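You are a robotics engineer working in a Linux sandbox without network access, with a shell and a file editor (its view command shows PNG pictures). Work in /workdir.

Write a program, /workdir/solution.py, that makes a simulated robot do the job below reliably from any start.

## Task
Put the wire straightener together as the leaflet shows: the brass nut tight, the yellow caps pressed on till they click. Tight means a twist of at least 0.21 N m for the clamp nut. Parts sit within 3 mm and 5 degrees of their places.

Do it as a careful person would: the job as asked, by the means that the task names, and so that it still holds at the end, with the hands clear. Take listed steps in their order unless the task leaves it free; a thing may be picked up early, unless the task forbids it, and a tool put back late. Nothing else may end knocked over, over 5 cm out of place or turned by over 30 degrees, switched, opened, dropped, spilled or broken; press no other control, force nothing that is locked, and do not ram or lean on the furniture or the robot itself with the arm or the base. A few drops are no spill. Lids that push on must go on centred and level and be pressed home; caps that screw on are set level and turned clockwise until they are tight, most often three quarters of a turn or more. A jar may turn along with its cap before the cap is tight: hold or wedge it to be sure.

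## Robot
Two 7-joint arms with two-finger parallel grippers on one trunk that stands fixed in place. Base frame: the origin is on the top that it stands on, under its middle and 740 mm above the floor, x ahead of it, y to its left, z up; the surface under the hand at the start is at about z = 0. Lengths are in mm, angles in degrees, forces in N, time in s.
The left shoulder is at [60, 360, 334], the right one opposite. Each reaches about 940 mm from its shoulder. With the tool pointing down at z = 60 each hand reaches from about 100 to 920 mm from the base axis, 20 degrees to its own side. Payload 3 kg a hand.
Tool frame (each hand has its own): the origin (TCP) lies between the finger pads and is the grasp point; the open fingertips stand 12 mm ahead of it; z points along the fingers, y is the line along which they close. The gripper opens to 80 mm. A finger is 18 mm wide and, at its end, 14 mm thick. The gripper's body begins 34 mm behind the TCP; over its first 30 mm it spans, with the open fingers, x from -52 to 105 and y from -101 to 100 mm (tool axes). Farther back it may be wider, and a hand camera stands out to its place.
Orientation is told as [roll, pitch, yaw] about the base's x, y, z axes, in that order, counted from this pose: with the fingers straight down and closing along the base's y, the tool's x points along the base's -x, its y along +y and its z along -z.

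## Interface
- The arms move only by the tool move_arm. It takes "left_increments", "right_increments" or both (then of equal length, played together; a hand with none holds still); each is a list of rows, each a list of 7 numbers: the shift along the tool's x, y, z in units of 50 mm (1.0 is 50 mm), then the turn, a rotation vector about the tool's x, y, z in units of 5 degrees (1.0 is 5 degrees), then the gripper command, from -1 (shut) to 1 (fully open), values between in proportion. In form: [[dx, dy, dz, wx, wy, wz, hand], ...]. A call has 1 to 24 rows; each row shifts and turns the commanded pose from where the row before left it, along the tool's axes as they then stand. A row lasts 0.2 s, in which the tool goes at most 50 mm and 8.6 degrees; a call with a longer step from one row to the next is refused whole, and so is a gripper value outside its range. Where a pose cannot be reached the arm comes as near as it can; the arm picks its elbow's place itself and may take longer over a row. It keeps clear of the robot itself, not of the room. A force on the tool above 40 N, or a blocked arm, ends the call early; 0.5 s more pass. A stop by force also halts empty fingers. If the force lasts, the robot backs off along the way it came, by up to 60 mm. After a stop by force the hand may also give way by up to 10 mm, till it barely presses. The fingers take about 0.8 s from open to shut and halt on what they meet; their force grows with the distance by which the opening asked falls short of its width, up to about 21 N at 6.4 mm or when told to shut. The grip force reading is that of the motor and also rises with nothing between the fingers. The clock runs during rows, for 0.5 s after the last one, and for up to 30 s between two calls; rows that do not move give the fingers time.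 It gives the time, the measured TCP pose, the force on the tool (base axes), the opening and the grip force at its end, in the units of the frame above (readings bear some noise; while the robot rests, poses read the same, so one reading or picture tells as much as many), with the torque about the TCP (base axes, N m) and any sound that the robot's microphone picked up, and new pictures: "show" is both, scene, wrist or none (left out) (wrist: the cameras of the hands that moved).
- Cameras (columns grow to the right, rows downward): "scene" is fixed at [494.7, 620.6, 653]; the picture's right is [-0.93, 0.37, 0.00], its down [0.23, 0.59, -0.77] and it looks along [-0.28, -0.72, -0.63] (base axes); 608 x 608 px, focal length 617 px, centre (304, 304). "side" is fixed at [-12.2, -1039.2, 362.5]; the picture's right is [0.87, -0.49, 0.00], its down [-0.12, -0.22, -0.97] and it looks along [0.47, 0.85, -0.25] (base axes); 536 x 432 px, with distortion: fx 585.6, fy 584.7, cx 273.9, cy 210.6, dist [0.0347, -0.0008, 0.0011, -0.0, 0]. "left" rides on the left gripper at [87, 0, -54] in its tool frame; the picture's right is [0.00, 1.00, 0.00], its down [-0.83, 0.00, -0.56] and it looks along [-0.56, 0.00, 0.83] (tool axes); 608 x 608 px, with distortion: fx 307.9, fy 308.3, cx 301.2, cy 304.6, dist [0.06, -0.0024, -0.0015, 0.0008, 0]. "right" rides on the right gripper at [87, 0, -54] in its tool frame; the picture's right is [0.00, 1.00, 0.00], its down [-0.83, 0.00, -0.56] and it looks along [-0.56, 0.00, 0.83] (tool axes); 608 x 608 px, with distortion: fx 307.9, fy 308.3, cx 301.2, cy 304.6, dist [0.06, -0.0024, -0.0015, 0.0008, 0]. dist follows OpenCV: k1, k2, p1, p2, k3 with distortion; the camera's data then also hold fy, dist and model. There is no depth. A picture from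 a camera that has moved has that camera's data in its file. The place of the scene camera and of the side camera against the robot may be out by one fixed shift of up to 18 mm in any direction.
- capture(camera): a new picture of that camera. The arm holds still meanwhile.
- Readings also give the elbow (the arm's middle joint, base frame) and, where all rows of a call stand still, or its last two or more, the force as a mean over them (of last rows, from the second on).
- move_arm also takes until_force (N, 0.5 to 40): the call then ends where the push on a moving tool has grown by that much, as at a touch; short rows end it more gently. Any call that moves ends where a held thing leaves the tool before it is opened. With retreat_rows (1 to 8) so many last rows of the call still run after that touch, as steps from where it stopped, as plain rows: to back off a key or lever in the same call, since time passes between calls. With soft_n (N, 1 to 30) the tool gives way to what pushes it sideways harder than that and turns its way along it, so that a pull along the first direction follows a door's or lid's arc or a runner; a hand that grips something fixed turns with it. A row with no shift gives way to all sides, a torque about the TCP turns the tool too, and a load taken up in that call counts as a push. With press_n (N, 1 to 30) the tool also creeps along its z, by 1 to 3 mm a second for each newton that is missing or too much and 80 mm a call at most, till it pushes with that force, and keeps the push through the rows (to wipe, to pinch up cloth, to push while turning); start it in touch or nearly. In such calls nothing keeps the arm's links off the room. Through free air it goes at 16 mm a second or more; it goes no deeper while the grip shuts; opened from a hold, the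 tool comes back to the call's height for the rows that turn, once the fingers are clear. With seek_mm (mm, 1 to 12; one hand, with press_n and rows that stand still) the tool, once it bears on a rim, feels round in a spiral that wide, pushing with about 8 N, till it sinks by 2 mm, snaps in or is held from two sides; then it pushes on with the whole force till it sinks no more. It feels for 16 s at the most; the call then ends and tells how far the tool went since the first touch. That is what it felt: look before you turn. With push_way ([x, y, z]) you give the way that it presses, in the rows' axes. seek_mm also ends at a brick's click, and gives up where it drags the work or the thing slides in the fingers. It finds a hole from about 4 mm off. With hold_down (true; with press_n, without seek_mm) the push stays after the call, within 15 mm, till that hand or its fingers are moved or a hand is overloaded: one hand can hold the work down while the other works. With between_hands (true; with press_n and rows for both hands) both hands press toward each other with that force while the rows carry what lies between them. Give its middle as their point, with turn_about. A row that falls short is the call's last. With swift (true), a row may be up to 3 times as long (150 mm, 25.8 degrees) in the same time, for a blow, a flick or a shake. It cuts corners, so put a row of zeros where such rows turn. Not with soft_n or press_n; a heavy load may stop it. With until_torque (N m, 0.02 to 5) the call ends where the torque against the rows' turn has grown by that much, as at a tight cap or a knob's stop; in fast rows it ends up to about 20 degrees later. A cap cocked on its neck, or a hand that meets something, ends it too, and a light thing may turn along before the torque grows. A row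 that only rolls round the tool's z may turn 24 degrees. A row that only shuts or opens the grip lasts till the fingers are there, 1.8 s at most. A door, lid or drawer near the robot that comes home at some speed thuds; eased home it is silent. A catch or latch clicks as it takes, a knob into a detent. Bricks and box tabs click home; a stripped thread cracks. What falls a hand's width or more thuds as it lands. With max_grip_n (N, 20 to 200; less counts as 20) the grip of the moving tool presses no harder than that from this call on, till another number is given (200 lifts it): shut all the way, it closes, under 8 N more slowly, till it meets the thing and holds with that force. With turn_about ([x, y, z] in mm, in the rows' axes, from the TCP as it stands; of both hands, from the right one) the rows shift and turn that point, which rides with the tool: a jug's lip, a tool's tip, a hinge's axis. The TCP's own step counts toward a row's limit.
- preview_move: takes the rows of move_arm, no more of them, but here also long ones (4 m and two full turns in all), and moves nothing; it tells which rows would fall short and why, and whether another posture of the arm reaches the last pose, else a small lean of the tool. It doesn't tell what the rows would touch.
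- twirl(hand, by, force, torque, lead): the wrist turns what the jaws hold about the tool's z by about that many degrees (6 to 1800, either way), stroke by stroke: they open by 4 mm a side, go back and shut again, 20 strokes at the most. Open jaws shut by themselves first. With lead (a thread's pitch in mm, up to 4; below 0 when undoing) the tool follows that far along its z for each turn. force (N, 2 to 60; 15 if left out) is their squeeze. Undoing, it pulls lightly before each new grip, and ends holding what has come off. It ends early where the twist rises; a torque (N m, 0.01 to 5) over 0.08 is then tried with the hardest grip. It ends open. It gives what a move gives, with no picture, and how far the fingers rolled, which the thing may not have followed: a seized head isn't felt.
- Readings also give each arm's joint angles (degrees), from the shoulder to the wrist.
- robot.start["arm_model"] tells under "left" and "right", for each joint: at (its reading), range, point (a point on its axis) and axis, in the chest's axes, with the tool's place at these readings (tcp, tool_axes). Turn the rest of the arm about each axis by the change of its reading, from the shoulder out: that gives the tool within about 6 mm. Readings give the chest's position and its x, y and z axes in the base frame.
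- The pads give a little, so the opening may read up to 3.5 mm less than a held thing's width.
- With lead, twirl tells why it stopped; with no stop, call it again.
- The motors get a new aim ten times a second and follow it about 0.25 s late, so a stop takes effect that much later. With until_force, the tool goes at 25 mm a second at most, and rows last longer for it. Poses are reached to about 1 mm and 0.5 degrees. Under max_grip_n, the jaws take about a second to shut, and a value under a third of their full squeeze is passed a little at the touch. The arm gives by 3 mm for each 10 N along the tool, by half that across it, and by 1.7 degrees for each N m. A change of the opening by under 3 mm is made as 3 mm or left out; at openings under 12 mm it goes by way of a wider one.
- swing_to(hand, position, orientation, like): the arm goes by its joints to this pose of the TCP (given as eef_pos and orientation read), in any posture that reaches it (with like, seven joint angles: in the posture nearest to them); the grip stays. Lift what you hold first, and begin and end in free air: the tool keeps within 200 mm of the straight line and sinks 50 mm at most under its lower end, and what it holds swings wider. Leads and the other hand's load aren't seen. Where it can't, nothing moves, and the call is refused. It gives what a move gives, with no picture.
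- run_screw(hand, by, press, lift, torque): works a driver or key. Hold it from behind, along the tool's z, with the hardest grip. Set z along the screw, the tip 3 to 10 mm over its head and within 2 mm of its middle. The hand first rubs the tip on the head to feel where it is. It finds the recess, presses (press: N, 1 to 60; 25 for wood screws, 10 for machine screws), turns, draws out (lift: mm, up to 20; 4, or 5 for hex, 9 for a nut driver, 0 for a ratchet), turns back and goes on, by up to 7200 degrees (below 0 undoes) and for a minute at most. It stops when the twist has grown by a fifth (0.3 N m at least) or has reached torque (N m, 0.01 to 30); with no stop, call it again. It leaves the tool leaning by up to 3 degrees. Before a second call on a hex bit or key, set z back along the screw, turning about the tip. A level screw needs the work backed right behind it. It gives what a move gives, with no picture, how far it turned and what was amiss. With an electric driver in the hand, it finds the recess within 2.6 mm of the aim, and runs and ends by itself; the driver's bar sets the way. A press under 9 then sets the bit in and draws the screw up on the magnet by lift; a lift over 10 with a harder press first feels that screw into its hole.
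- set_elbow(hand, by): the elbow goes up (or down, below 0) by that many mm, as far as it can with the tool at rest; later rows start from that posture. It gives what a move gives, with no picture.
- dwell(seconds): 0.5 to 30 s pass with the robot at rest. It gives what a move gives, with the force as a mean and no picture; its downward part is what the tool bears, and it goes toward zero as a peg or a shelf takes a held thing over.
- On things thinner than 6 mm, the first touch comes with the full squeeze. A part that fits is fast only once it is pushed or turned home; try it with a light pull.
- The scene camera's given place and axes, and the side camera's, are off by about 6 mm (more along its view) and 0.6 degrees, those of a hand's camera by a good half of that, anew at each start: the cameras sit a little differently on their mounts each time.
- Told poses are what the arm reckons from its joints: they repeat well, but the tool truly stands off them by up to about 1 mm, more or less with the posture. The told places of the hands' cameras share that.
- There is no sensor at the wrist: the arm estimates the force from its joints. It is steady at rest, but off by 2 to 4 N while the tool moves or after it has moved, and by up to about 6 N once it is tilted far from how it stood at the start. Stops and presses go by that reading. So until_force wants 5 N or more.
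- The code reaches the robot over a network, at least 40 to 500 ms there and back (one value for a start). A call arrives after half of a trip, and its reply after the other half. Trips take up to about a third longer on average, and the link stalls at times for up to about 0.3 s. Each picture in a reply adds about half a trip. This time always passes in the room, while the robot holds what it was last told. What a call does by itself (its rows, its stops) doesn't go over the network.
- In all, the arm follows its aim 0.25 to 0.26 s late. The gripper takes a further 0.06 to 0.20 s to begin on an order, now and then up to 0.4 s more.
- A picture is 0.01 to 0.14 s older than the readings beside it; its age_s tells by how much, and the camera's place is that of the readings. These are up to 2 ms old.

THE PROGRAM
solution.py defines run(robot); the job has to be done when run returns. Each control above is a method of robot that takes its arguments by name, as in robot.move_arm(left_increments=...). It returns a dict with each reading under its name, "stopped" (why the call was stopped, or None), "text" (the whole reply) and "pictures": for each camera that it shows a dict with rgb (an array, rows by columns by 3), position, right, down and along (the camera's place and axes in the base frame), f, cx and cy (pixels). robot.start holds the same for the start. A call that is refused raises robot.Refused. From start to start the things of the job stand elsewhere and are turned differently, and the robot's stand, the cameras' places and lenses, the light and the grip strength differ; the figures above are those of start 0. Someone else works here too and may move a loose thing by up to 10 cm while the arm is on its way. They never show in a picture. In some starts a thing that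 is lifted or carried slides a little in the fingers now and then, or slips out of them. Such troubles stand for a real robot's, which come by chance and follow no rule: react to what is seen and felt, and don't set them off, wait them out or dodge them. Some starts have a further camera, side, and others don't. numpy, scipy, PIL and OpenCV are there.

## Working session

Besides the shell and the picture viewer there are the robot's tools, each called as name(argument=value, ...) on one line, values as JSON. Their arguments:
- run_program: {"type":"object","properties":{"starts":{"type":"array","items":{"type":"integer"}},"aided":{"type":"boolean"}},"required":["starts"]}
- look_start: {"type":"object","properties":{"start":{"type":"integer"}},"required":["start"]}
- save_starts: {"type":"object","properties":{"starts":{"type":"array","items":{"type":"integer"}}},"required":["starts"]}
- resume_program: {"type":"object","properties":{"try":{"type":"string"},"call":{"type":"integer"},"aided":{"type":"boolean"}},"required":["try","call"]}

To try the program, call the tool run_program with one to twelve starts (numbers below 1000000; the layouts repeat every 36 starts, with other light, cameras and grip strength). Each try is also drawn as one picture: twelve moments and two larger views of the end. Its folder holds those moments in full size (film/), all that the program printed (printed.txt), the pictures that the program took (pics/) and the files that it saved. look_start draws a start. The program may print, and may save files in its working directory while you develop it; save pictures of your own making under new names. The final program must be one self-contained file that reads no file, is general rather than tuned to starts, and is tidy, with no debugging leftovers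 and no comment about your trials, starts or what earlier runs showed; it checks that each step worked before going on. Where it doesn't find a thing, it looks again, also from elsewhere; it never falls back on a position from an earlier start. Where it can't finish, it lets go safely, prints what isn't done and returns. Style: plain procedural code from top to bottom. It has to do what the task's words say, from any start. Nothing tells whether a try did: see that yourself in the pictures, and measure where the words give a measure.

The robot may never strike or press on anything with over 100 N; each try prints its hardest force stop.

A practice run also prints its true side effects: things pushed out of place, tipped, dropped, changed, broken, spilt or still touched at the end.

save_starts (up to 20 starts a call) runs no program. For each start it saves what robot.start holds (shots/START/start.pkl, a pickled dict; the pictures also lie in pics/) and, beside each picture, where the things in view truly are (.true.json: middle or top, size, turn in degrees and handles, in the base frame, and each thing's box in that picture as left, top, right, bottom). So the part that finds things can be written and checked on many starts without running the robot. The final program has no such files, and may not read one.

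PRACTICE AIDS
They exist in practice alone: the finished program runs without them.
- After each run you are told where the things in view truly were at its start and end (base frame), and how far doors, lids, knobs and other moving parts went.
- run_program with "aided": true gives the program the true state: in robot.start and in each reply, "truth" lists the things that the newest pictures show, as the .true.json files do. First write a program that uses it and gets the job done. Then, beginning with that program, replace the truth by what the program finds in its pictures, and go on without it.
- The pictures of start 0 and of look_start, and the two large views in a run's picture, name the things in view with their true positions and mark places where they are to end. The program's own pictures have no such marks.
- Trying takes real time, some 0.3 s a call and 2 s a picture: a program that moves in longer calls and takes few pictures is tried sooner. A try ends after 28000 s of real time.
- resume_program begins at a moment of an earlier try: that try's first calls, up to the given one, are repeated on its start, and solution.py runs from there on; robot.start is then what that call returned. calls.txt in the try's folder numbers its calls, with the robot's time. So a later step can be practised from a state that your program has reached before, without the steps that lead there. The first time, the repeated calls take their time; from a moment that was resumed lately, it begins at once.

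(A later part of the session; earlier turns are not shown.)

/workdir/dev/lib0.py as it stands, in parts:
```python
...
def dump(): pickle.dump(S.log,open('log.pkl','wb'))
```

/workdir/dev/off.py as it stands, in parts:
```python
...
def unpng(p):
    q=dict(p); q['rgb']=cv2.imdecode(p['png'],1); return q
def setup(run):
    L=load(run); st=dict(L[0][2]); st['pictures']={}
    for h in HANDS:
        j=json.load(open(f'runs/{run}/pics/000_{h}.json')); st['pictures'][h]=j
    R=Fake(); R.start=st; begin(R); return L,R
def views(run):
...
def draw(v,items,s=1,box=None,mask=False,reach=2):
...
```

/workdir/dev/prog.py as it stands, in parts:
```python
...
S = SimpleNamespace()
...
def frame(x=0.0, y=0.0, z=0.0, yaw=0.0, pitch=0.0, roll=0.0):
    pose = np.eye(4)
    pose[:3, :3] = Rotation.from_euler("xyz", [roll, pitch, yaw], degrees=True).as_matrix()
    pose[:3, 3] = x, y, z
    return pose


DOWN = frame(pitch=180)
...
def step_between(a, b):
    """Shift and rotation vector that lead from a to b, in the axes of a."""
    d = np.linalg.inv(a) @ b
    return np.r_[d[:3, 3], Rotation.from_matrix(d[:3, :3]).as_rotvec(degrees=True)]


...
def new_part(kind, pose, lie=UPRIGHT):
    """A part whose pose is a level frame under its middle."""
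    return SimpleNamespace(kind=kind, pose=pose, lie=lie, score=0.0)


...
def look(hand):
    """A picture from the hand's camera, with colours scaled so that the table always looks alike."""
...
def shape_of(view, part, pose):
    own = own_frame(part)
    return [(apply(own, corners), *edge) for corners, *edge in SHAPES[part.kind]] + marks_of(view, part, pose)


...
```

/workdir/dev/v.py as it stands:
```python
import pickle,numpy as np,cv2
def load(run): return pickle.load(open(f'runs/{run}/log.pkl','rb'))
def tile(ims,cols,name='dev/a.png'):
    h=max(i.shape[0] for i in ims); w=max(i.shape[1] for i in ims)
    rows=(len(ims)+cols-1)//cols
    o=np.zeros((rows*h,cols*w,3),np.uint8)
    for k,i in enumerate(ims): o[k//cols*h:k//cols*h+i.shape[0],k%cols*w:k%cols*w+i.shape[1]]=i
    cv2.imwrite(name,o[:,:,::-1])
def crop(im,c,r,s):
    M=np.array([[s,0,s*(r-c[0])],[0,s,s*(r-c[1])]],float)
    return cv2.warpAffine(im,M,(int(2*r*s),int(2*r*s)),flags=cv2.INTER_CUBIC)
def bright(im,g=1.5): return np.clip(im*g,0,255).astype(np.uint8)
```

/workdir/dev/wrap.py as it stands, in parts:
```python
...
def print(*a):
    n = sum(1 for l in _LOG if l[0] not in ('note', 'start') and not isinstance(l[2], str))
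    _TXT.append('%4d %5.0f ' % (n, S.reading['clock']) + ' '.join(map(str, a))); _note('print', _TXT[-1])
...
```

```bash
cd /workdir && cat dev/prog.py dev/inhand.py; cat dev/build.py; for r in 057 063 046 034; do for d in runs/${r}_start*; do grep -A8 "plan nut" $d/dbg.txt | grep -E "in hand|rest|seek" | head -3 | tr '\n' '|' | cut -c1-200; echo; done; done
```

```text
"""Assembles the wire straightener in the leaflet's order.

Slide, clamp nut, three rollers on the plate, two on the slide, five caps, two wire guides.
Lengths are in mm and angles in degrees; a pose is a 4 x 4 matrix in the base frame.
"""
from types import SimpleNamespace

import cv2
import numpy as np
from scipy.ndimage import map_coordinates
from scipy.optimize import least_squares
from scipy.spatial.distance import cdist
from scipy.spatial.transform import Rotation

HANDS = ("left", "right")
OTHER = {"left": "right", "right": "left"}
SIDE = {"left": 1.0, "right": -1.0}

# The plate's frame lies on the table under its middle, y along it, x toward the slide's pins.
PLATE_TOP = 16.0
PLATE_STUDS = [(-31.5, y) for y in (-64.0, 0.0, 64.0)]
SLIDE_STUDS = [(4.5, y) for y in (-32.0, 32.0)]
PINS = [(37.5, y) for y in (-42.0, 0.0, 42.0)]
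SOCKETS = [(-13.5, y) for y in (-118.0, 118.0)]
BOLTS = [(x, y) for x in (-48.5, 48.5) for y in (-135.4, 135.4)]

# A part's frame lies in the middle of its underside.
HEIGHT = {"slide": 37.0, "nut": 36.0, "roller": 16.0, "cap": 15.0, "guide": 34.0}
COUNT = {"slide": 1, "nut": 1, "roller": 5, "cap": 5, "guide": 2}
ROUND = ("nut", "roller", "cap")

# How a part can lie: its turn about its own axis, and how far its top has then tipped toward +x.
UPRIGHT, UPTURNED = (0, 0), (0, 180)
FALLEN = {"slide": [], "nut": [(0, 78), UPTURNED], "roller": [(0, 90)], "cap": [(0, 90), UPTURNED],
          "guide": [(0, 90), (90, 90), UPTURNED]}

# The leaflet's steps: each part's seat in the plate's frame as x, y, z and yaw.
STEPS = ([("slide", (21.5, 0.0, PLATE_TOP, 0.0)), ("nut", (37.5, 0.0, 28.0, 0.0))]
         + [("roller", (x, y, 28.0, 0.0)) for x, y in PLATE_STUDS + SLIDE_STUDS]
         + [("cap", (x, y, 44.0, 0.0)) for x, y in PLATE_STUDS + SLIDE_STUDS]
         + [("guide", (x, y, PLATE_TOP, 90.0)) for x, y in SOCKETS])

LEAFLET_HALF_WIDTH, LEAFLET_DEPTH, LEAFLET_HEIGHT, LEAFLET_RUN = 210.0, 193.0, 265.0, 135.0

S = SimpleNamespace()


# ---------------------------------------------------------------- poses

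def frame(x=0.0, y=0.0, z=0.0, yaw=0.0, pitch=0.0, roll=0.0):
    pose = np.eye(4)
    pose[:3, :3] = Rotation.from_euler("xyz", [roll, pitch, yaw], degrees=True).as_matrix()
    pose[:3, 3] = x, y, z
    return pose


DOWN = frame(pitch=180)


def nudge(step):
    """The pose made of a shift and a rotation vector."""
    pose = np.eye(4)
    pose[:3, :3] = Rotation.from_rotvec(step[3:], degrees=True).as_matrix()
    pose[:3, 3] = step[:3]
    return pose


def step_between(a, b):
    """Shift and rotation vector that lead from a to b, in the axes of a."""
    d = np.linalg.inv(a) @ b
    return np.r_[d[:3, 3], Rotation.from_matrix(d[:3, :3]).as_rotvec(degrees=True)]


def apply(pose, points):
    return points @ pose[:3, :3].T + pose[:3, 3]


def raised(pose, by):
    return frame(z=by) @ pose


def yaw_of(pose):
    return np.degrees(np.arctan2(-pose[0, 1], pose[1, 1]))


def wrap(angle, period=360.0):
    return (angle + period / 2) % period - period / 2


def apart(a, b):
    return np.linalg.norm(a[:2, 3] - b[:2, 3])


def ring(x, y, z, radius, n=32):
    a = np.linspace(0, 2 * np.pi, n, endpoint=False)
    return np.c_[x + radius * np.cos(a), y + radius * np.sin(a), np.full(n, z)]


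def grid(*axes):
    return np.stack(np.meshgrid(*axes, indexing="ij"), -1).reshape(-1, len(axes)).astype(float)


def lathed(*rings, at=(0, 0)):
    return np.vstack([ring(*at, z, radius, 48) for z, radius in rings])


# ---------------------------------------------------------------- parts

SOLID = {"slide": grid([-29, 29], [-56, 56], [0, 12]), "nut": lathed((0, 11.25), (20, 15.6), (36, 15.6)),
         "roller": lathed((0, 20), (16, 20)), "cap": lathed((0, 11), (15, 11)),
         "guide": grid([-8, 8], [-14, 14], [0, 34])}


def new_part(kind, pose, lie=UPRIGHT):
    """A part whose pose is a level frame under its middle."""
    return SimpleNamespace(kind=kind, pose=pose, lie=lie, score=0.0)


def is_fallen(part):
    return part.lie in FALLEN[part.kind]


def is_stray(part):
    """Whether a part lies askew, as it does on or against something else."""
    return part.lie != UPRIGHT and not is_fallen(part)


def own_frame(part):
    """The part's own frame as seen from its pose."""
    turn = frame(pitch=part.lie[1]) @ frame(yaw=part.lie[0])
    corners = apply(turn, SOLID[part.kind])
    low, high = corners.min(0), corners.max(0)
    return frame(*-(low + high)[:2] / 2, -low[2]) @ turn


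def solid_of(part):
    return apply(own_frame(part), SOLID[part.kind])


def on_its_side(lie):
    return lie not in (UPRIGHT, UPTURNED)


def turns_of(part):
    """The turns about the vertical after which a part looks the same."""
    if part.kind == "slide":
        return (0,)
    if on_its_side(part.lie):
        return (0, 180) if is_stray(part) or part.kind == "roller" else (0,)
    return range(0, 360, 15) if part.kind in ROUND else (0, 180)


def turned_toward(part, pose, target):
    """Of the poses in which a part looks as it does in this one, that which is turned most like the target."""
    return pose @ frame(yaw=min(turns_of(part), key=lambda t: abs(wrap(yaw_of(pose) + t - yaw_of(target)))))


def alike(a, b):
    """Whether two parts are of one kind and lie in the same way."""
    turn = wrap(yaw_of(turned_toward(a, a.pose, b.pose)) - yaw_of(b.pose))
    return a.kind == b.kind and a.lie == b.lie and abs(turn) < 45


# ---------------------------------------------------------------- kinematics

def forward(hand, q):
    """Tool poses, joint points and joint axes for rows of joint angles."""
    model = S.model[hand]
    angle = np.radians(np.atleast_2d(q) - model["at"])
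    turn = np.tile(np.eye(3), (len(angle), 1, 1))
    shift = np.tile(S.chest, (len(angle), 1))
    points, axes = [], []
    for j, (point, axis) in enumerate(zip(model["point"], model["axis"])):
        points.append(turn @ point + shift)
        axes.append(turn @ axis)
        k = np.cross(np.eye(3), axis / np.linalg.norm(axis))
        a = angle[:, j, None, None]
        turn = turn @ (np.eye(3) + np.sin(a) * k + (1 - np.cos(a)) * (k @ k))
        shift = points[-1] - turn @ point
    tool = np.tile(np.eye(4), (len(angle), 1, 1))
    tool[:, :3, :3] = turn @ model["tool_axes"].T
    tool[:, :3, 3] = turn @ model["tcp"] + shift
    return tool, np.stack(points, 1), np.stack(axes, 1)


def inverse(hand, q, goal, rounds=25, spare=4.0):
    """Moves each row of joint angles to the goal by least motion; tells which rows got there."""
    low, high = S.model[hand]["range"].T + [[spare], [-spare]]
    q = np.clip(np.atleast_2d(q), low, high)
    for _ in range(rounds + 1):
        tool, points, axes = forward(hand, q)
        turn = goal[..., :3, :3] @ tool[:, :3, :3].transpose(0, 2, 1)
        error = np.c_[(goal[..., :3, 3] - tool[:, :3, 3]) / 300, Rotation.from_matrix(turn).as_rotvec()]
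        there = np.abs(error).max(1) < 1e-3
        if there.all():
            break
        columns = np.concatenate([np.cross(axes, tool[:, None, :3, 3] - points) / 300, axes], 2)
        for _ in range(2):
            square = columns.transpose(0, 2, 1) @ columns + 2e-4 * np.eye(6)
            step = np.degrees(columns @ np.linalg.solve(square, error[..., None]))[..., 0]
            stuck = ((q <= low) & (step < 0)) | ((q >= high) & (step > 0))
            columns = columns * ~stuck[..., None]
        q = np.clip(q + step / np.maximum(1, np.abs(step).max(1, keepdims=True) / 20), low, high)
    return q, there


def awkwardness(hand, q):
    """Grows near the joints' ends and with a swung elbow or a flipped wrist."""
    low, high = S.model[hand]["range"].T
    cramped = np.maximum(0, 22 - np.minimum(q - low, high - q))
    swung = np.abs(np.sin(np.radians(q[:, 1])) * np.sin(np.radians(q[:, 2])))
    return (cramped ** 2).sum(1) / 10 + 40 * swung + 0.05 * np.abs(q[:, 2]) + 0.15 * np.abs(q[:, 4])


def postures(hand, goal):
    """Distinct joint angles that put the tool at the goal, the easiest first."""
    x, y = goal[:2, 3] - S.model[hand]["point"][0][:2]
    bearing = -SIDE[hand] * np.degrees(np.arctan2(y, x))
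    seeds = [[0, 10, 0, 130, 0, 55], [0, 50, 0, 70, 0, 60]]
    for s in (1, -1):
        seeds += [[0, 20, 10 * s, 157, 145 * s, -8], [-20 * s, 20, 35 * s, 158, 145 * s, -15],
                  [0, 20, 12 * s, 160, 100 * s, -5], [-35 * s, 35, 45 * s, 130, -25 * s, 50],
                  [-55 * s, 55, 65 * s, 150, -60 * s, 45]]
    q = np.c_[seeds, np.zeros(len(seeds))]
    q[:, 6] = wrap(bearing + SIDE[hand] * yaw_of(goal) - q[:, 4] + 45) - 45
    q[:, 0] += bearing
    q, there = inverse(hand, q, goal)
    q = q[there]
    kept = []
    for row in q[np.argsort(awkwardness(hand, q))]:
        if all(np.abs(row - k).max() > 12 for k in kept):
            kept.append(row)
    return kept


# ---------------------------------------------------------------- clearance

def hand_balls(opening):
    """The hand as balls (x, y, z, radius) in the tool frame."""
    half = opening / 2
    balls = [grid([-14, 0, 14], np.linspace(-95, 95, 18), [-44], [8]),
             grid([0], np.linspace(-80, 80, 7), [-64, -95], [24]),
             grid([-44], [-9, 9], [-58, -76], [10]), grid([-52], [-16, 16], [-50, -83], [3]),
             grid([0], [0], [-125, -165, -205, -250], [47]),
             [[0, -66, -138, 30], [65, 0, -79, 9], [48, 0, -87, 9]]]
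    for s in (1, -1):
        balls += [grid([-6, 0, 6], [s * (half + 3), s * (half + 11)], [9, 2, -6], [3]),
                  grid([-4, 4], [s * (half + 14)], [-17], [7]), grid([-4, 4], [s * (half + 19)], [-29], [7]),
                  [[92, 11 * s, -60, 8], [100, 11 * s, -72, 8], [83, 11 * s, -66, 8]]]
    return np.vstack(balls)


def link_balls(points, axes):
    """Balls round the shoulder and upper arm, and round the elbow, forearm and wrist."""
    def ball(centre, radius):
        return np.c_[centre, np.full(len(centre), radius)]

    shoulder, elbow, wrist = points[:, 1], points[:, 3], points[:, 4]
    upper = [ball(shoulder + k * axes[:, 1], 62) for k in (-70, 0, 70)]
    upper += [ball(shoulder + t * (points[:, 2] - shoulder), 66) for t in (0.25, 0.5, 0.75)]
    back = axes[:, 4] * np.sign(((elbow - wrist) * axes[:, 4]).sum(1, keepdims=True))
    lower = [ball(elbow + k * axes[:, 3], 62) for k in (-52, 52)]
    lower += [ball(wrist + k * back, 60) for k in (310, 250, 200)]
    lower += [ball(wrist + k * back + aside * axes[:, 5], radius)
              for k, aside, radius in ((140, 55, 48), (75, 78, 44), (0, 78, 52), (0, 8, 52))]
    return np.stack(upper, 1), np.stack(lower, 1)


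def block(pose, x, y, half_x, half_y, radius, top):
    """An upright solid on the table: a rectangle widened by a radius."""
    return np.r_[apply(pose, np.array([x, y, 0.0]))[:2], yaw_of(pose), half_x, half_y, radius, pose[2, 3] + top]


def part_blocks(part):
    pose = part.pose
    if part.kind == "slide" and part.lie == UPRIGHT:
        return [block(pose, 0, 0, 29, 56, 0, 12)] + [block(pose, -17, y, 0, 0, 5, 37) for y in (-32, 32)]
    half_x, half_y, top = solid_of(part).max(0)
    if len(turns_of(part)) > 2:
        return [block(pose, 0, 0, 0, 0, half_x, top)]
    return [block(pose, 0, 0, half_x, half_y, 0, top)]


def obstacles(but=None):
    """Everything low that stands on the table."""
    blocks = [block(np.eye(4), 0, 0, 0, 0, 50, 60), block(np.eye(4), -25, 0, 90, 22, 3, 110)]
    if S.plate is not None:
        blocks += [block(S.plate, 0, 0, 62.5, 150, 0, PLATE_TOP)]
        blocks += [block(S.plate, x, y, 0, 0, r, top) for x, y in PLATE_STUDS for r, top in ((5, 53), (10, 28))]
        blocks += [block(S.plate, x, y, 0, 0, 4, 40) for x, y in PINS]
        blocks += [block(S.plate, x, y, 19.5, 13.5, 0, 28) for x, y in SOCKETS]
        blocks += [block(S.plate, x, y, 0, 0, 8, 22) for x, y in BOLTS]
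    for part in S.loose + S.fitted:
        if part is not but:
            blocks += part_blocks(part)
    return np.array(blocks)


def beside(points, solid):
    """How far points lie outside a block's ground plan."""
    x, y, yaw, half_x, half_y, radius, _ = solid
    local = np.abs((points[..., :2] - [x, y]) @ frame(yaw=yaw)[:2, :2]) - [half_x, half_y]
    return np.linalg.norm(np.maximum(local, 0), axis=-1) - radius


def gap_to_blocks(balls, blocks):
    gap = np.inf
    balls = balls[balls[:, 2] - balls[:, 3] < blocks[:, 6].max() + 30]
    for solid in blocks:
        near = balls[np.linalg.norm(balls[:, :2] - solid[:2], axis=1) - balls[:, 3] < solid[3:6].sum() + 30]
        if len(near):
            outside = np.hypot(np.maximum(beside(near, solid), 0), np.maximum(near[:, 2] - solid[6], 0))
            gap = min(gap, (outside - near[:, 3]).min())
    return gap


def gap_to_leaflet(balls):
    """Until the leaflet is found, all that is lower than its top counts as taken."""
    if S.leaflet is None:
        return (balls[:, 2] - balls[:, 3] - LEAFLET_HEIGHT)[balls[:, 0] + balls[:, 3] > 380].min(initial=np.inf)
    x, y, z = apply(np.linalg.inv(S.leaflet), balls[:, :3]).T
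    before = (z * LEAFLET_RUN - x * LEAFLET_HEIGHT) / np.hypot(LEAFLET_RUN, LEAFLET_HEIGHT)
    profile = np.max([before, z - LEAFLET_HEIGHT, x - LEAFLET_DEPTH], 0)
    outside = np.hypot(np.maximum(profile, 0), np.maximum(np.abs(y) - LEAFLET_HALF_WIDTH, 0))
    return (outside - balls[:, 3]).min()


def gap_to_trunk(balls):
    """To the zones that the robot keeps free round the feet of its arms and its mast."""
    feet = [block(np.eye(4), *S.model[h]["point"][0][:2], 0, 0, radius, top)
            for h in HANDS for radius, top in ((103, 190), (90, 330))]
    mast = np.hypot(balls[:, 0] + 0.11 * np.maximum(balls[:, 2] - 60, 0), balls[:, 1]) - 28 - balls[:, 3]
    return min(gap_to_blocks(balls, np.array(feet)), mast.min())


def place_balls(tools, balls):
    """The balls as they stand at each of the tool's poses."""
    centres = balls[:, :3] @ tools[:, :3, :3].transpose(0, 2, 1) + tools[:, None, :3, 3]
    return np.dstack([centres, np.tile(balls[:, 3], (len(tools), 1))])


def gap_between(a, b):
    """The least distance between two sets of balls, posture by posture."""
    return (np.linalg.norm(a[:, :, None, :3] - b[:, None, :, :3], axis=3) - a[:, :, None, 3] - b[:, None, :, 3]).min()


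def arm_gaps(hand, q, balls, blocks, other):
    """How far an arm at rows of joint angles keeps from the things, the robot's own zones and the table."""
    tools, points, axes = forward(hand, q)
    upper, lower = link_balls(points, axes)
    bulk = place_balls(tools, balls[balls[:, 3] > 7.5])
    low = np.hstack([lower, place_balls(tools, balls)]).reshape(-1, 4)
    mine, theirs = np.hstack([upper, lower, bulk]).reshape(-1, 4), whole_arm(OTHER[hand], other)
    between = (cdist(mine[:, :3], theirs[:, :3]) - mine[:, 3:] - theirs[:, 3]).min()
    things = min(gap_to_blocks(low, blocks), gap_to_leaflet(low) - 5)
    robot = min(gap_to_trunk(low), between - 20, gap_between(bulk, upper) - 17, gap_between(lower[:, 5:], upper) - 10)
    return np.array([things, robot, (low[:, 2] - low[:, 3]).min()])
< truncated lines 358-1661 >
...and lets go of it; tells whether it then sits right."""
    if part.kind == "nut":
        tighten(part, seat)
    if part.kind == "cap":
        press(part.hand, 30)
        print('    pressed', S.reading[part.hand + '_wrist_force']) #D
    let_go(part)
    return sits_right(part.hand, part.kind, seat)


def landed(hand, kind, seat):
    """Whether a part that left the fingers over its seat is seen and felt to have dropped onto it."""
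    height, place = height_seen(hand, kind, seat, REST[kind])
    seen = kind != "nut" and height is not None and abs(height - REST[kind]) < 3
    return seen and abs(push_home(hand, kind, place, 15) - REST[kind]) < 2 and sits_right(hand, kind, seat)


# ---------------------------------------------------------------- the job

def all_found():
    return not any(map(missing, COUNT))


def look_round(hand, place, least=0):
    """Takes stock round a place: from so many sides nearby, or from higher up till no part is missing."""
    views = []
    for wrist, tilt in ((-45, 0), (45, 0), (-135, 0), (-135, 30), (-45, 30), (45, 30)):
        for eye in (hand, OTHER[hand]):
            wanted = len(views) < least if least else not all_found()
            view = wanted and look_at(eye, place, 150 if least else 250, wrist, tilt)
            if view:
                hand = eye
                take_stock(view)
                views.append(view)
                break
    print('    looked round', len(views), {k: missing(k) for k in COUNT if missing(k)}) #D
    return views


def note_stray(views):
    """Measures a missing part that these pictures show askew or on the plate, from all sides."""
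    table = (40, -640, -6), (680, 640, 80)
    for kind in filter(missing, COUNT):
        suspect = find_roller(views, *table, 0.5) if kind == "roller" else find_stray(views, kind, *table, 6, 0.8)
        if suspect: print('    suspect', kind, suspect.pose[:3, 3].round()) #D
        nearby = suspect and look_round(views[-1].hand, suspect.pose, 6)
        if not nearby or not missing(kind):
            continue
        middle = suspect.pose[:3, 3]
        if kind == "roller":
            part = find_roller(nearby, middle - 50, middle + 50, 0.9)
        else:
            part = find_stray(nearby, kind, middle - 90, middle + 90, 2.5, 0.3 * len(nearby))
        if part:
            S.loose.append(studs_up(nearby, part) if kind == "slide" else part)
            print('    stray', kind, part.pose[:3, 3].round(), round(yaw_of(part.pose)), np.round(part.lie)) #D


def find_again(hand):
    """Looks for what has been moved or has fallen, and at each such part from two sides."""
    known, view = list(S.loose), look(hand)
    take_stock(view)
    views = [view] + look_round(hand, view.tool)
    for part in [p for p in S.loose if all(p is not k for k in known)]:
        views += look_round(hand, part.pose, 2)
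        print('    found', part.kind, part.lie, part.pose[:3, 3].round(), round(yaw_of(part.pose)), round(part.score, 2)) #D
    note_stray(views)
    S.refuted = []


def search(kind):
    """Looks all over the table and the plate for a part of this kind."""
    views = []
    for hand in HANDS:
        views += sweep(hand, SWEEP + WIDER_SWEEP, lambda: not missing(kind))
    if missing(kind):
        note_stray(views + look_round(HANDS[0], S.plate))


def empty_hand(part):
    """Frees the hand after a mishap; what is still in it is put on a free place or, failing that, set down below."""
    hand = part.hand
    play(hand, np.zeros((4, 6)))
    part.width = max(width(hand), 10)
    if not set_aside(part):
        if holding(part):
            _mark('trouble') #D
            move(hand, raised(tool_pose(hand), 12 - tool_pose(hand)[2, 3]), 4, until_force=6)
        else:
            print(f"A {part.kind} slipped out of the fingers.")
        print('  LOST', part.kind, tool_pose(hand)[:3, 3].round(), width(hand)) #D
        let_go(part)
        set_jaws(hand, 60)
        _mark('lost%d' % sum('LOST' in l for l in _TXT)) #D


def carry_out(plan, seat):
    """Brings the plan's part to its seat or to a free place; tells whether it is fitted."""
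    part = plan.part
    if take(plan):
        if not plan.seat:
            put_down(part, plan.put)
        elif bring_to_seat(part, seat, plan.put):
            return make_fast(part, seat)
    if not S.held:
        return False
    empty_hand(part)
    if not plan.seat or apart(tool_pose(plan.hand), S.plate @ seat) > 25:
        return False
    if landed(plan.hand, part.kind, seat):
        return True
    # A guide that stands cocked in its socket hardly shows in a picture, so the fingers feel for it.
    S.whim = 0.0
    rescue = part.kind == "guide" and relay_for([new_part("guide", raised(S.plate @ seat, 5), (0, 25))])
    if rescue: print('  feel', rescue.hand, round(yaw_of(rescue.take.line[0]) - yaw_of(S.plate)), rescue.take.line[0][:3, 3].round(), round(rescue.take.opening)) #D
    return bool(rescue) and carry_out(rescue, seat)


def install(kind, seat):
    """Fits a part of this kind on its seat, moving or turning it first where that is needed; tells whether it did."""
    S.shunned, S.wariness = [], 2.0
    for attempt in range(14):
        S.whim = min(15.0 * attempt, 60.0)
        if not any(part.kind == kind for part in S.loose):
            search(kind)
        if not any(part.kind == kind for part in S.loose):
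            _mark('notfound') #D
            return False
        plan = make_plan(kind, seat)
        if plan is None:
            print('  no plan') #D
            _mark('noplan') #D
            if S.wariness <= -2:
                return False
            S.shunned, S.wariness = [], -2.0
            continue
        hand, part = plan.hand, plan.part #D
        print('  plan', part.kind, 'stray' if is_stray(part) else part.lie, hand, round(plan.cost), part.pose[:3, 3].round(), 'lean', round(np.degrees(np.arccos(min(1, -plan.grip.pose[2, 2])))), 'w', round(plan.grip.width), round(plan.take.opening), 'z', round(plan.take.line[0][2, 3]), '' if plan.seat else plan.put.line[0][:2, 3].round()) #D
        if carry_out(plan, seat):
            S.fitted.append(new_part(kind, S.plate @ seat))
            return True
        S.loose = [part for part in S.loose if not is_stray(part)]
        if not all_found():
            find_again(plan.hand)
    return False


def begin(robot):
    """Sets up what is known of the robot, of the things on the table and of the attempts that failed."""
    S.robot, S.reading = robot, robot.start
    S.model = {h: {k: np.array(v) for k, v in robot.start["arm_model"][h].items()} for h in HANDS}
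    S.chest = np.array(robot.start["chest position"], float)
    S.opening = {h: 80.0 for h in HANDS}
    S.mount = {h: told_mount(h) for h in HANDS}
    S.tint = {}
    S.plate = S.leaflet = None
    S.loose, S.held, S.fitted = [], [], []
    S.clicked = False
    S.random = np.random.default_rng(0)
    S.whim = 0.0        # weight of chance in the choice of a grip, so that a new attempt differs from the last
    S.wariness = 2.0    # room to be kept from the trunk
    S.shunned = []      # postures that a hand failed to reach
    S.refuted = []      # parts that a close look didn't bear out


def assemble():
    """Goes through the leaflet's steps; returns what is amiss, if anything."""
    while len(S.fitted) < len(STEPS):
        kind, seat = STEPS[len(S.fitted)]
        _mark('step%d' % len(S.fitted)) #D
        if not install(kind, frame(*seat)):
            return f"the {kind} could not be fitted"
    return None


def run(robot):
    begin(robot)
    try:
        trouble = survey() or assemble()
    except robot.Refused as refusal:
        trouble = f"a call was refused ({refusal})"
        for part in S.held:
            empty_hand(part)
    for hand in HANDS:
        park(hand)
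    left_over = ", ".join(kind for kind, _ in STEPS[len(S.fitted):])
    print(f"Not done: {trouble}. Still to fit: {left_over}." if trouble else "The wire straightener is assembled.")

def _note(*a): pass
def _mark(*a): pass
import sys,re,glob,numpy as np
for f in sorted(glob.glob('runs/%s_start*/dbg.txt'%sys.argv[1])):
    kind=None; out=[]
    for l in open(f):
        m=re.search(r'plan (\w+) .* w (\d+)',l)
        if m: kind=m[1][0]+(m[2] if m[1]=='guide' else '')
        m=re.search(r'^ *(\d+) .*in hand ([\d.]+) \[(.*)\]',l)
        if m:
            v=np.array(m[3].split(),float)
            if np.abs(v[:3]).max()>1.5 or np.abs(v[3:]).max()>2.5 or float(m[2])<0.5: out.append('%s@%s %s x%.1f z%.1f p%.0f'%(kind,m[1],m[2],v[0],v[2],v[4]))
    print(f.split('/')[1][9:],' | '.join(out[:14]))
import sys,glob,re
src=''.join(open(f).read() for f in sorted(glob.glob('src/*.py')))
clean=''.join(l for l in src.splitlines(True) if not l.rstrip().endswith('#D'))
open('dev/prog.py','w').write(src+'\ndef _note(*a): pass\ndef _mark(*a): pass\n')
if len(sys.argv)>1:
    extra=''.join(open(f).read() for f in sys.argv[2:])
    open('solution.py','w').write(src+'\n'+extra+open('dev/wrap.py').read())
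else: open('solution.py','w').write(clean.rstrip()+'\n')
compile(open('solution.py').read(),'solution.py','exec')
 111   147     in hand 0.78 [ 0.  -0.2  0.1 -0.  -0.   0. ] 30.9| 116   154     rest [-0.4 -0.3 -7.6] [1.1, 2.1, 7.1]|

 109   133     in hand 0.87 [ 0.  -0.2  0.1  0.  -0.  -0. ] 31.0| 114   139     rest [ 0.   0.  -8.1] [-2.0, -1.0, 8.5]|

 138   184     in hand 0.35 [ 0.  0. -0.  0.  0. -0.] 30.8| 143   191     rest [ 0.1  0.3 -9.2] [-2.0, -4.2, 5.6]|

 129   156     in hand 0.67 [-0.   0.3  0.8  0.  -0.  -0. ] 31.0| 134   162     rest [-0.4 -0.  -7.6] [-1.8, -5.2, 7.9]|

 112   144     in hand 0.89 [-0.   0.  -0.6 -0.   0.  -0. ] 31.2| 117   150     rest [-0.2  0.1 -8.4] [-0.6, -2.5, 6.4]|

 129   188     in hand 0.76 [ 0.  -0.1  0.   0.   0.  -0. ] 30.9| 134   196     rest [-0.6  0.1 -7.8] [-1.5, -2.5, 6.4]|

 109   134     in hand 0.42 [-0.  -0.3  0.   0.   0.  -0. ] 30.8| 114   140     rest [ 0.1  0.1 -8.2] [-2.0, 2.1, 7.1]|

 111   169     in hand 0.88 [ 0.   0.  -0.1  0.  -0.  -0. ] 30.7| 116   177     rest [-0.1 -0.1 -7.9] [-1.6, 1.1, 7.6]|

 144   192     in hand 0.64 [ 0. -0.  3. -0.  0.  0.] 30.8| 149   199     rest [ 0.1 -0.3 -8.2] [-2.4, -1.8, 8.4]|

 110   155     in hand 0.79 [ 0.   0.4  1.4  0.  -0.   0. ] 30.7| 136   193     in hand 0.61 [-0.   0.4 -0.5 -0.  -0.  -0. ] 31.0| 141   200     rest [ 0.6  0.2 -9.4] [0.2, 4.0, 6.9]|

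 117   153     in hand 0.77 [-0.  -0.3  0.3 -0.   0.  -0. ] 30.8| 122   159     rest [-0.2 -0.8 -8.8] [-5.5, 2.3, 4.6]|

 113   179     in hand 0.51 [-0.   0.3 -0.7  0.  -0.  -0. ] 31.2| 118   187     rest [ 0.1  0.5 -8. ] [-1.9, -2.3, 7.5]|

 110   146     in hand 0.73 [ 0.  -0.1  0.8 -0.   0.   0. ] 30.9| 115   152     rest [-0.4 -0.  -7. ] [-2.0, -2.0, 8.1]|

 109   130     in hand 0.84 [ 0.  -0.2  0.2 -0.  -0.  -0. ] 31.0| 114   136     rest [-0.   0.3 -7.9] [1.1, 2.3, 6.5]|

 124   162     in hand 0.35 [ 0.  0.  0. -0. -0.  0.] 30.9| 129   168     rest [  0.3   0.1 -10.4] [-0.4, -2.5, 6.8]| 130   172     seek [ 1.9  3.3 -8.9] [-0.5, 0.1, 0.9]|

 113   140     in hand 0.71 [-0.   0.3 -0.7 -0.  -0.  -0. ] 31.0| 118   146     rest [-0.5  0.4 -7.6] [-2.0, -4.3, 7.0]|

 112   142     in hand 0.85 [ 0.   0.3  0.   0.   0.  -0. ] 31.4| 117   149     rest [-0.6  0.3 -7.8] [-1.0, -2.7, 7.9]|

 125   145     in hand 0.45 [ 0.  -0.2 -0.4 -0.  -0.  -0. ] 30.8| 130   151     rest [-0.1 -0.1 -7.8] [-2.2, 1.7, 6.2]|

 119   164     in hand 0.62 [ 0.  -0.1  0.8  0.   0.   0. ] 30.8| 124   172     rest [-0.  -0.3 -8. ] [-1.7, -2.4, 7.4]|

 118   156     in hand 0.91 [-0.  -0.3 -0.1 -0.  -0.   0. ] 30.8| 123   163     rest [-0.2  0.3 -7.9] [-3.3, 2.0, 6.1]|

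 110   136     in hand 0.54 [ 0.   0.  -0.2 -0.  -0.  -0. ] 30.8| 115   142     rest [ 0.2 -0.1 -8.7] [-1.6, 5.5, 7.5]|

 108   146     in hand 0.65 [-0.   0.3  0.3  0.   0.   0. ] 30.6| 113   154     rest [-0.8  0.  -7.6] [-1.5, -5.2, 7.3]|

 111   196     in hand 0.71 [ 0.   0.1  0.4 -0.  -0.  -0. ] 31.0| 138   242     in hand 0.71 [-0.  -0.  -0.2  0.  -0.  -0. ] 30.7| 143   251     rest [-0.3  0.1 -8. ] [-1.9, 1.6, 6.8]|

 107   152     in hand 0.66 [ 0.  -0.1 -0.1 -0.   0.  -0. ] 31.1| 112   159     rest [-0.5  0.5 -7.6] [-1.2, 2.9, 6.2]|

 120   147     in hand 0.54 [-0.   0.1  0.  -0.   0.  -0. ] 31.1| 125   153     rest [-0.4  0.1 -7.8] [0.1, 2.3, 5.2]|

 105   147     in hand 0.9 [ 0.   0.2 -0.1  0.  -0.   0. ] 31.1| 110   154     rest [ 0.   0.4 -7.8] [0.0, 1.3, 6.1]|

 116   162     in hand 0.46 [ 0.  -0.2  0.2 -0.   0.  -0. ] 30.8| 121   168     rest [-0.9 -0.2 -8.2] [0.0, 0.5, 4.9]|

 142   212     in hand 0.81 [-0.  -0.1  0.9 -0.   0.   0. ] 31.1| 147   219     rest [-0.5 -0.3 -8.1] [-0.6, -1.5, 6.8]|

 136   167     in hand 0.76 [ 0.   0.   0.6 -0.   0.  -0. ] 31.0| 141   173     rest [-0.1 -0.5 -7.5] [-1.1, 1.1, 6.7]|

 124   201     in hand 0.67 [ 0.   0.1 -0.3 -0.  -0.   0. ] 31.2| 129   210     rest [-0.5  0.3 -9.9] [-1.1, 1.9, 6.5]|

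 233   336     in hand 0.66 [ 0.   0.4  0.2 -0.  -0.  -0. ] 30.7| 238   343     rest [-0.7  0.2 -8.1] [-2.8, -3.5, 5.7]|

 149   192     in hand 0.71 [-0.   0.1 -0.3  0.   0.   0. ] 31.5| 154   199     rest [-0.3  0.  -8.1] [-1.5, 1.4, 6.1]|

 111   172     in hand 0.82 [-0.   0.2  0.3 -0.  -0.  -0. ] 30.9| 116   180     rest [-0.3 -0.3 -7.8] [1.3, 1.8, 8.5]|

 130   166     in hand 0.74 [-0.  -0.1  0.5  0.  -0.  -0. ] 30.7| 135   172     rest [-0.7 -0.3 -7.4] [-2.6, 5.6, 8.0]|

 111   161     in hand 0.58 [ 0.   0.3  0.2 -0.   0.  -0. ] 30.8| 116   169     rest [ 0.  -0.2 -7.9] [-4.1, -0.1, 6.7]|

 118   184     in hand 0.51 [-0.  -0.2 -0.5 -0.   0.  -0. ] 30.8| 123   192     rest [-0.2  0.2 -9.1] [1.4, 0.9, 4.5]|

 110   207     in hand 0.83 [ 0.  -0.2  0.8  0.  -0.   0. ] 31.0| 140   261     in hand 0.67 [-0.  -0.3  0.3  0.  -0.   0. ] 30.7| 145   270     rest [ 0.   0.1 -8.3] [-2.0, 3.0, 7.4]|

 117   203     in hand 0.84 [-0.   0.2 -0.2 -0.   0.  -0. ] 30.8| 122   211     rest [-1.1  0.  -8.4] [-2.4, -1.0, 8.3]|

 112   162     in hand 0.53 [ 0.  -0.3 -0.5 -0.   0.  -0. ] 31.2| 117   168     rest [-0.2 -0.4 -7.7] [-2.0, -0.6, 5.4]|

 110   156     in hand 0.73 [-0.   0.1  0.3  0.   0.  -0. ] 30.9| 115   162     rest [-0.1 -0.4 -7.7] [-3.1, 3.4, 6.4]|

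 106   163     in hand 0.75 [-0.   0.   0.1  0.   0.   0. ] 31.0| 111   170     rest [ 0.1  0.4 -8.1] [-3.5, -0.3, 6.8]|

 109   158     in hand 0.62 [-0.  -0.   0.3 -0.   0.   0. ] 30.9| 114   166     rest [-0.1 -0.2 -7.9] [-7.1, 3.3, 6.9]|

 117   189     in hand 0.66 [-0.  -0.3 -0.7  0.   0.  -0. ] 31.1| 122   197     rest [-0.2 -0.3 -7.3] [-5.0, 1.2, 7.8]|

 122   158     in hand 0.64 [ 0.   0.   0.4  0.  -0.  -0. ] 31.1| 127   164     rest [-0.5  0.2 -7.3] [-1.8, -2.1, 6.4]|

 111   147     in hand 0.98 [-0.  -0.2  1.   0.   0.  -0. ] 31.0| 116   153     rest [-0.1  0.  -8.5] [-0.2, -0.4, 6.0]|

 125   170     in hand 0.87 [-0.   0.1  0.2 -0.   0.  -0. ] 30.9| 130   176     rest [-0.3 -0.2 -8.1] [-1.1, 1.5, 6.9]|
```

```bash
cd /workdir && export OMP_NUM_THREADS=1 && cat > dev/t60.py <<'EOF'
from off import *
import sys
ims=[]
for run,call in (('063_start82',124),('057_start82',138)):
    L=load(run); n=0; idx=None; state=None
    for i,(name,kw,r) in enumerate(L[1:],1):
        if name=='note':
            if kw[0]=='state' and kw[1]=='step1': state=kw[3]
            continue
        if isinstance(r,str): continue
        n+=1
        if n==call: idx=i
    V=views(run); st=pickle.loads(state); S.mount=st['mount']; S.plate=st['plate']
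    k=[j for j,v in enumerate(V) if v.i==idx][0]
    for v in V[k:k+2]:
        part=new_part('nut',np.eye(4)); grip=frame(z=31)@DOWN
        pose=v.tool@np.linalg.inv(grip)
        im=draw(v,[(shape_of(v,part,pose),pose)],s=3,box=100); ims.append(im)
        print(run, v.hand, step_between(np.eye(4),S.mount[v.hand]))
tile(ims,2)
EOF
python3 dev/t60.py
```

```text
063_start82 right [ 82.61   2.07 -46.28 -26.46 -26.7   86.98]
063_start82 right [ 82.61   2.07 -46.28 -26.46 -26.7   86.98]
057_start82 right [ 82.54   1.65 -46.79 -26.47 -26.6   87.01]
057_start82 right [ 82.54   1.65 -46.79 -26.47 -26.6   87.01]
```

View /workdir/dev/a.png

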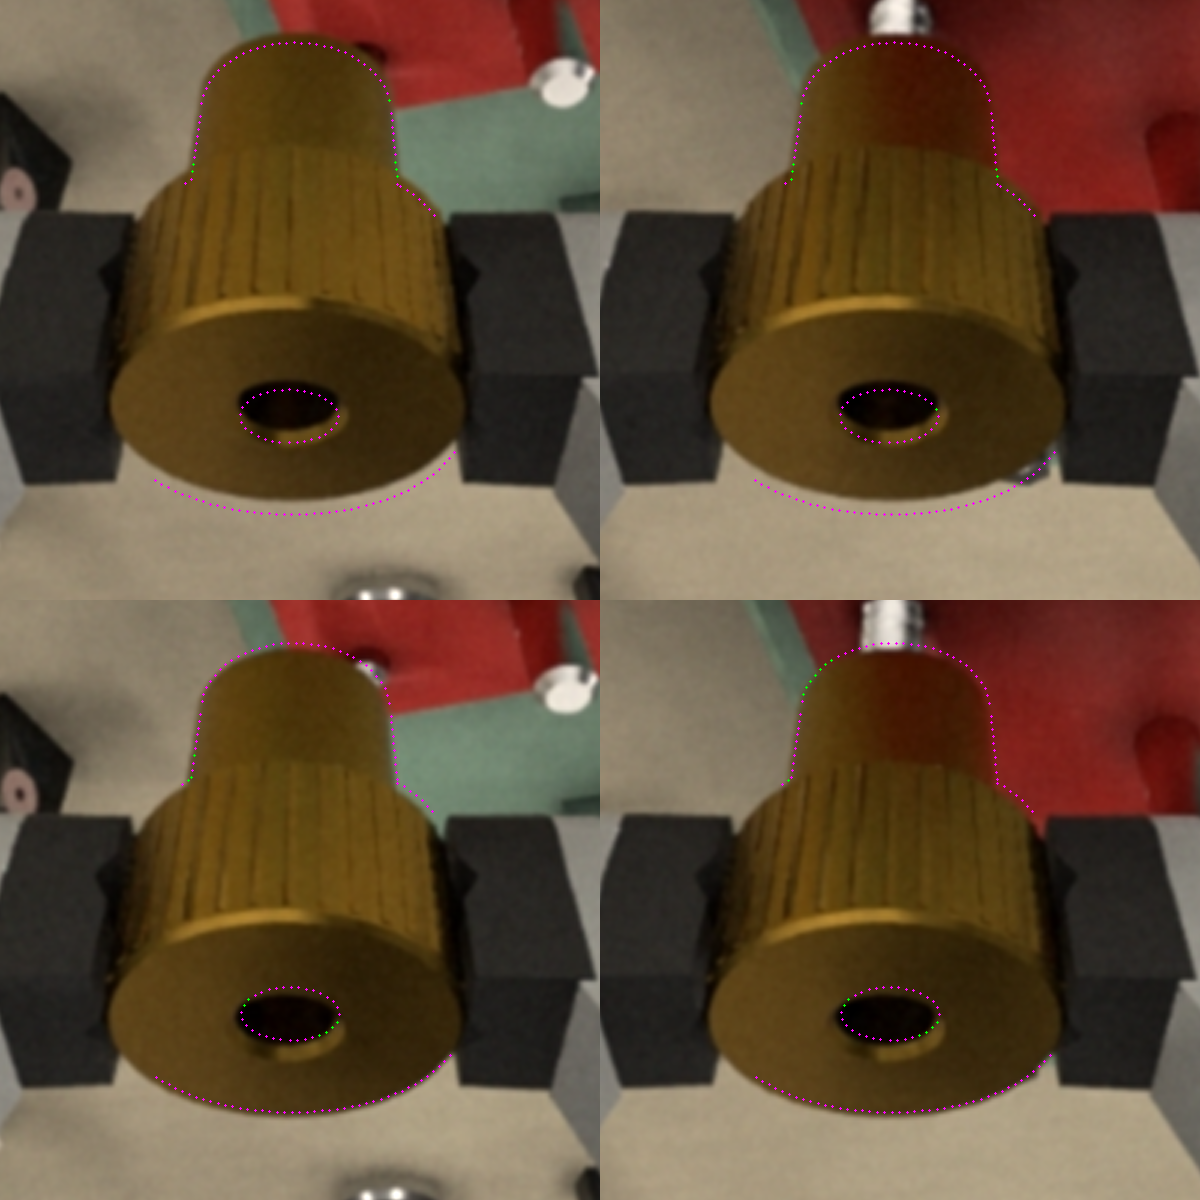

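```bash
cd /workdir && export OMP_NUM_THREADS=1 && cat > dev/t61.py <<'EOF'
from off import *
import sys,re,os
# collect nut views: (kind of use, view, state)
out=[]
for d in sorted(glob.glob('runs/0[3456][0-9]_start*')):
    run=d.split('/')[1]
    if run[:3] not in ('034','035','046','057','063') or not os.path.exists(d+'/log.pkl'): continue
    L=load(run); st={}
    for name,kw,r in L[1:]:
        if name=='note' and kw[0]=='state' and kw[1] in('step1','step2'): st[kw[1]]=pickle.loads(kw[3])
    if 'step1' not in st: continue
    _,R=setup(run); S.mount=st['step1']['mount']; S.plate=st['step1']['plate']; S.tint=dict(st['step1']['tint'])
    on=False; last=None; plan=None
    for name,kw,r in L[1:]:
        if name=='note':
            if kw[0]=='state' and kw[1]=='step1': on=True
            if kw[0]=='state' and kw[1]=='step2': break
            if on and kw[0]=='print':
                t=kw[1]
                if ' plan ' in t: plan=t
                use=[u for u in ('in hand','relocate nut (0, 0)','seen nut') if u in t]
                if use and last is not None and 'plan nut (0, 0)' in plan and (use[0]!='in hand' or ('lean 0' in plan and 'z 31' in plan)):
                    h,pic,reading=last; S.reading=reading
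                    R.capture=lambda camera,pic=pic:{'pictures':{camera:unpng(pic)}}
                    v=look(h); v.rgb=v.rgb.astype(np.float16)
                    out.append((run,use[0],t,plan,v,{k:st['step1'][k] for k in('mount','plate','loose','fitted')},reading))
            continue
        if name=='capture': last=(kw['camera'],r['pictures'][kw['camera']],S.reading)
        elif isinstance(r,dict) and 'left_eef_pos' in r: S.reading=r
    if len(out)>400: break
import collections; print(collections.Counter(o[1] for o in out))
os.makedirs('/tmp/w',exist_ok=True); pickle.dump(out,open('/tmp/w/nutviews.pkl','wb'))
EOF
time python3 dev/t61.py; grep -n "BRASS" src/*.py
```

```text
src/30_see.py:5:GREEN, RED, BLUE, YELLOW, BRASS = (-1, 1, 0), (1, -1, 0), (-1, 0, 1), (1, 0, -1), (0, 1, -1)
src/30_see.py:123:    "nut": [(lathed((20, 15.65), (35, 15.65), (36, 14.6)), BRASS, 5), (lathed((0, 11.25), (19, 11.25)), BRASS, 5)],Traceback (most recent call last):
  File "/workdir/dev/t61.py", line 12, in <module>
    _,R=setup(run); S.mount=st['step1']['mount']; S.plate=st['step1']['plate']; S.tint=dict(st['step1']['tint'])
        ~~~~~^^^^^
  File "/workdir/dev/off.py", line 14, in setup
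    j=json.load(open(f'runs/{run}/pics/000_{h}.json')); st['pictures'][h]=j
                ~~~~^^^^^^^^^^^^^^^^^^^^^^^^^^^^^^^^^
FileNotFoundError: [Errno 2] No such file or directory: 'runs/034_start57/pics/000_left.json'

real	0m0.639s
user	0m0.451s
sys	0m0.097s
```

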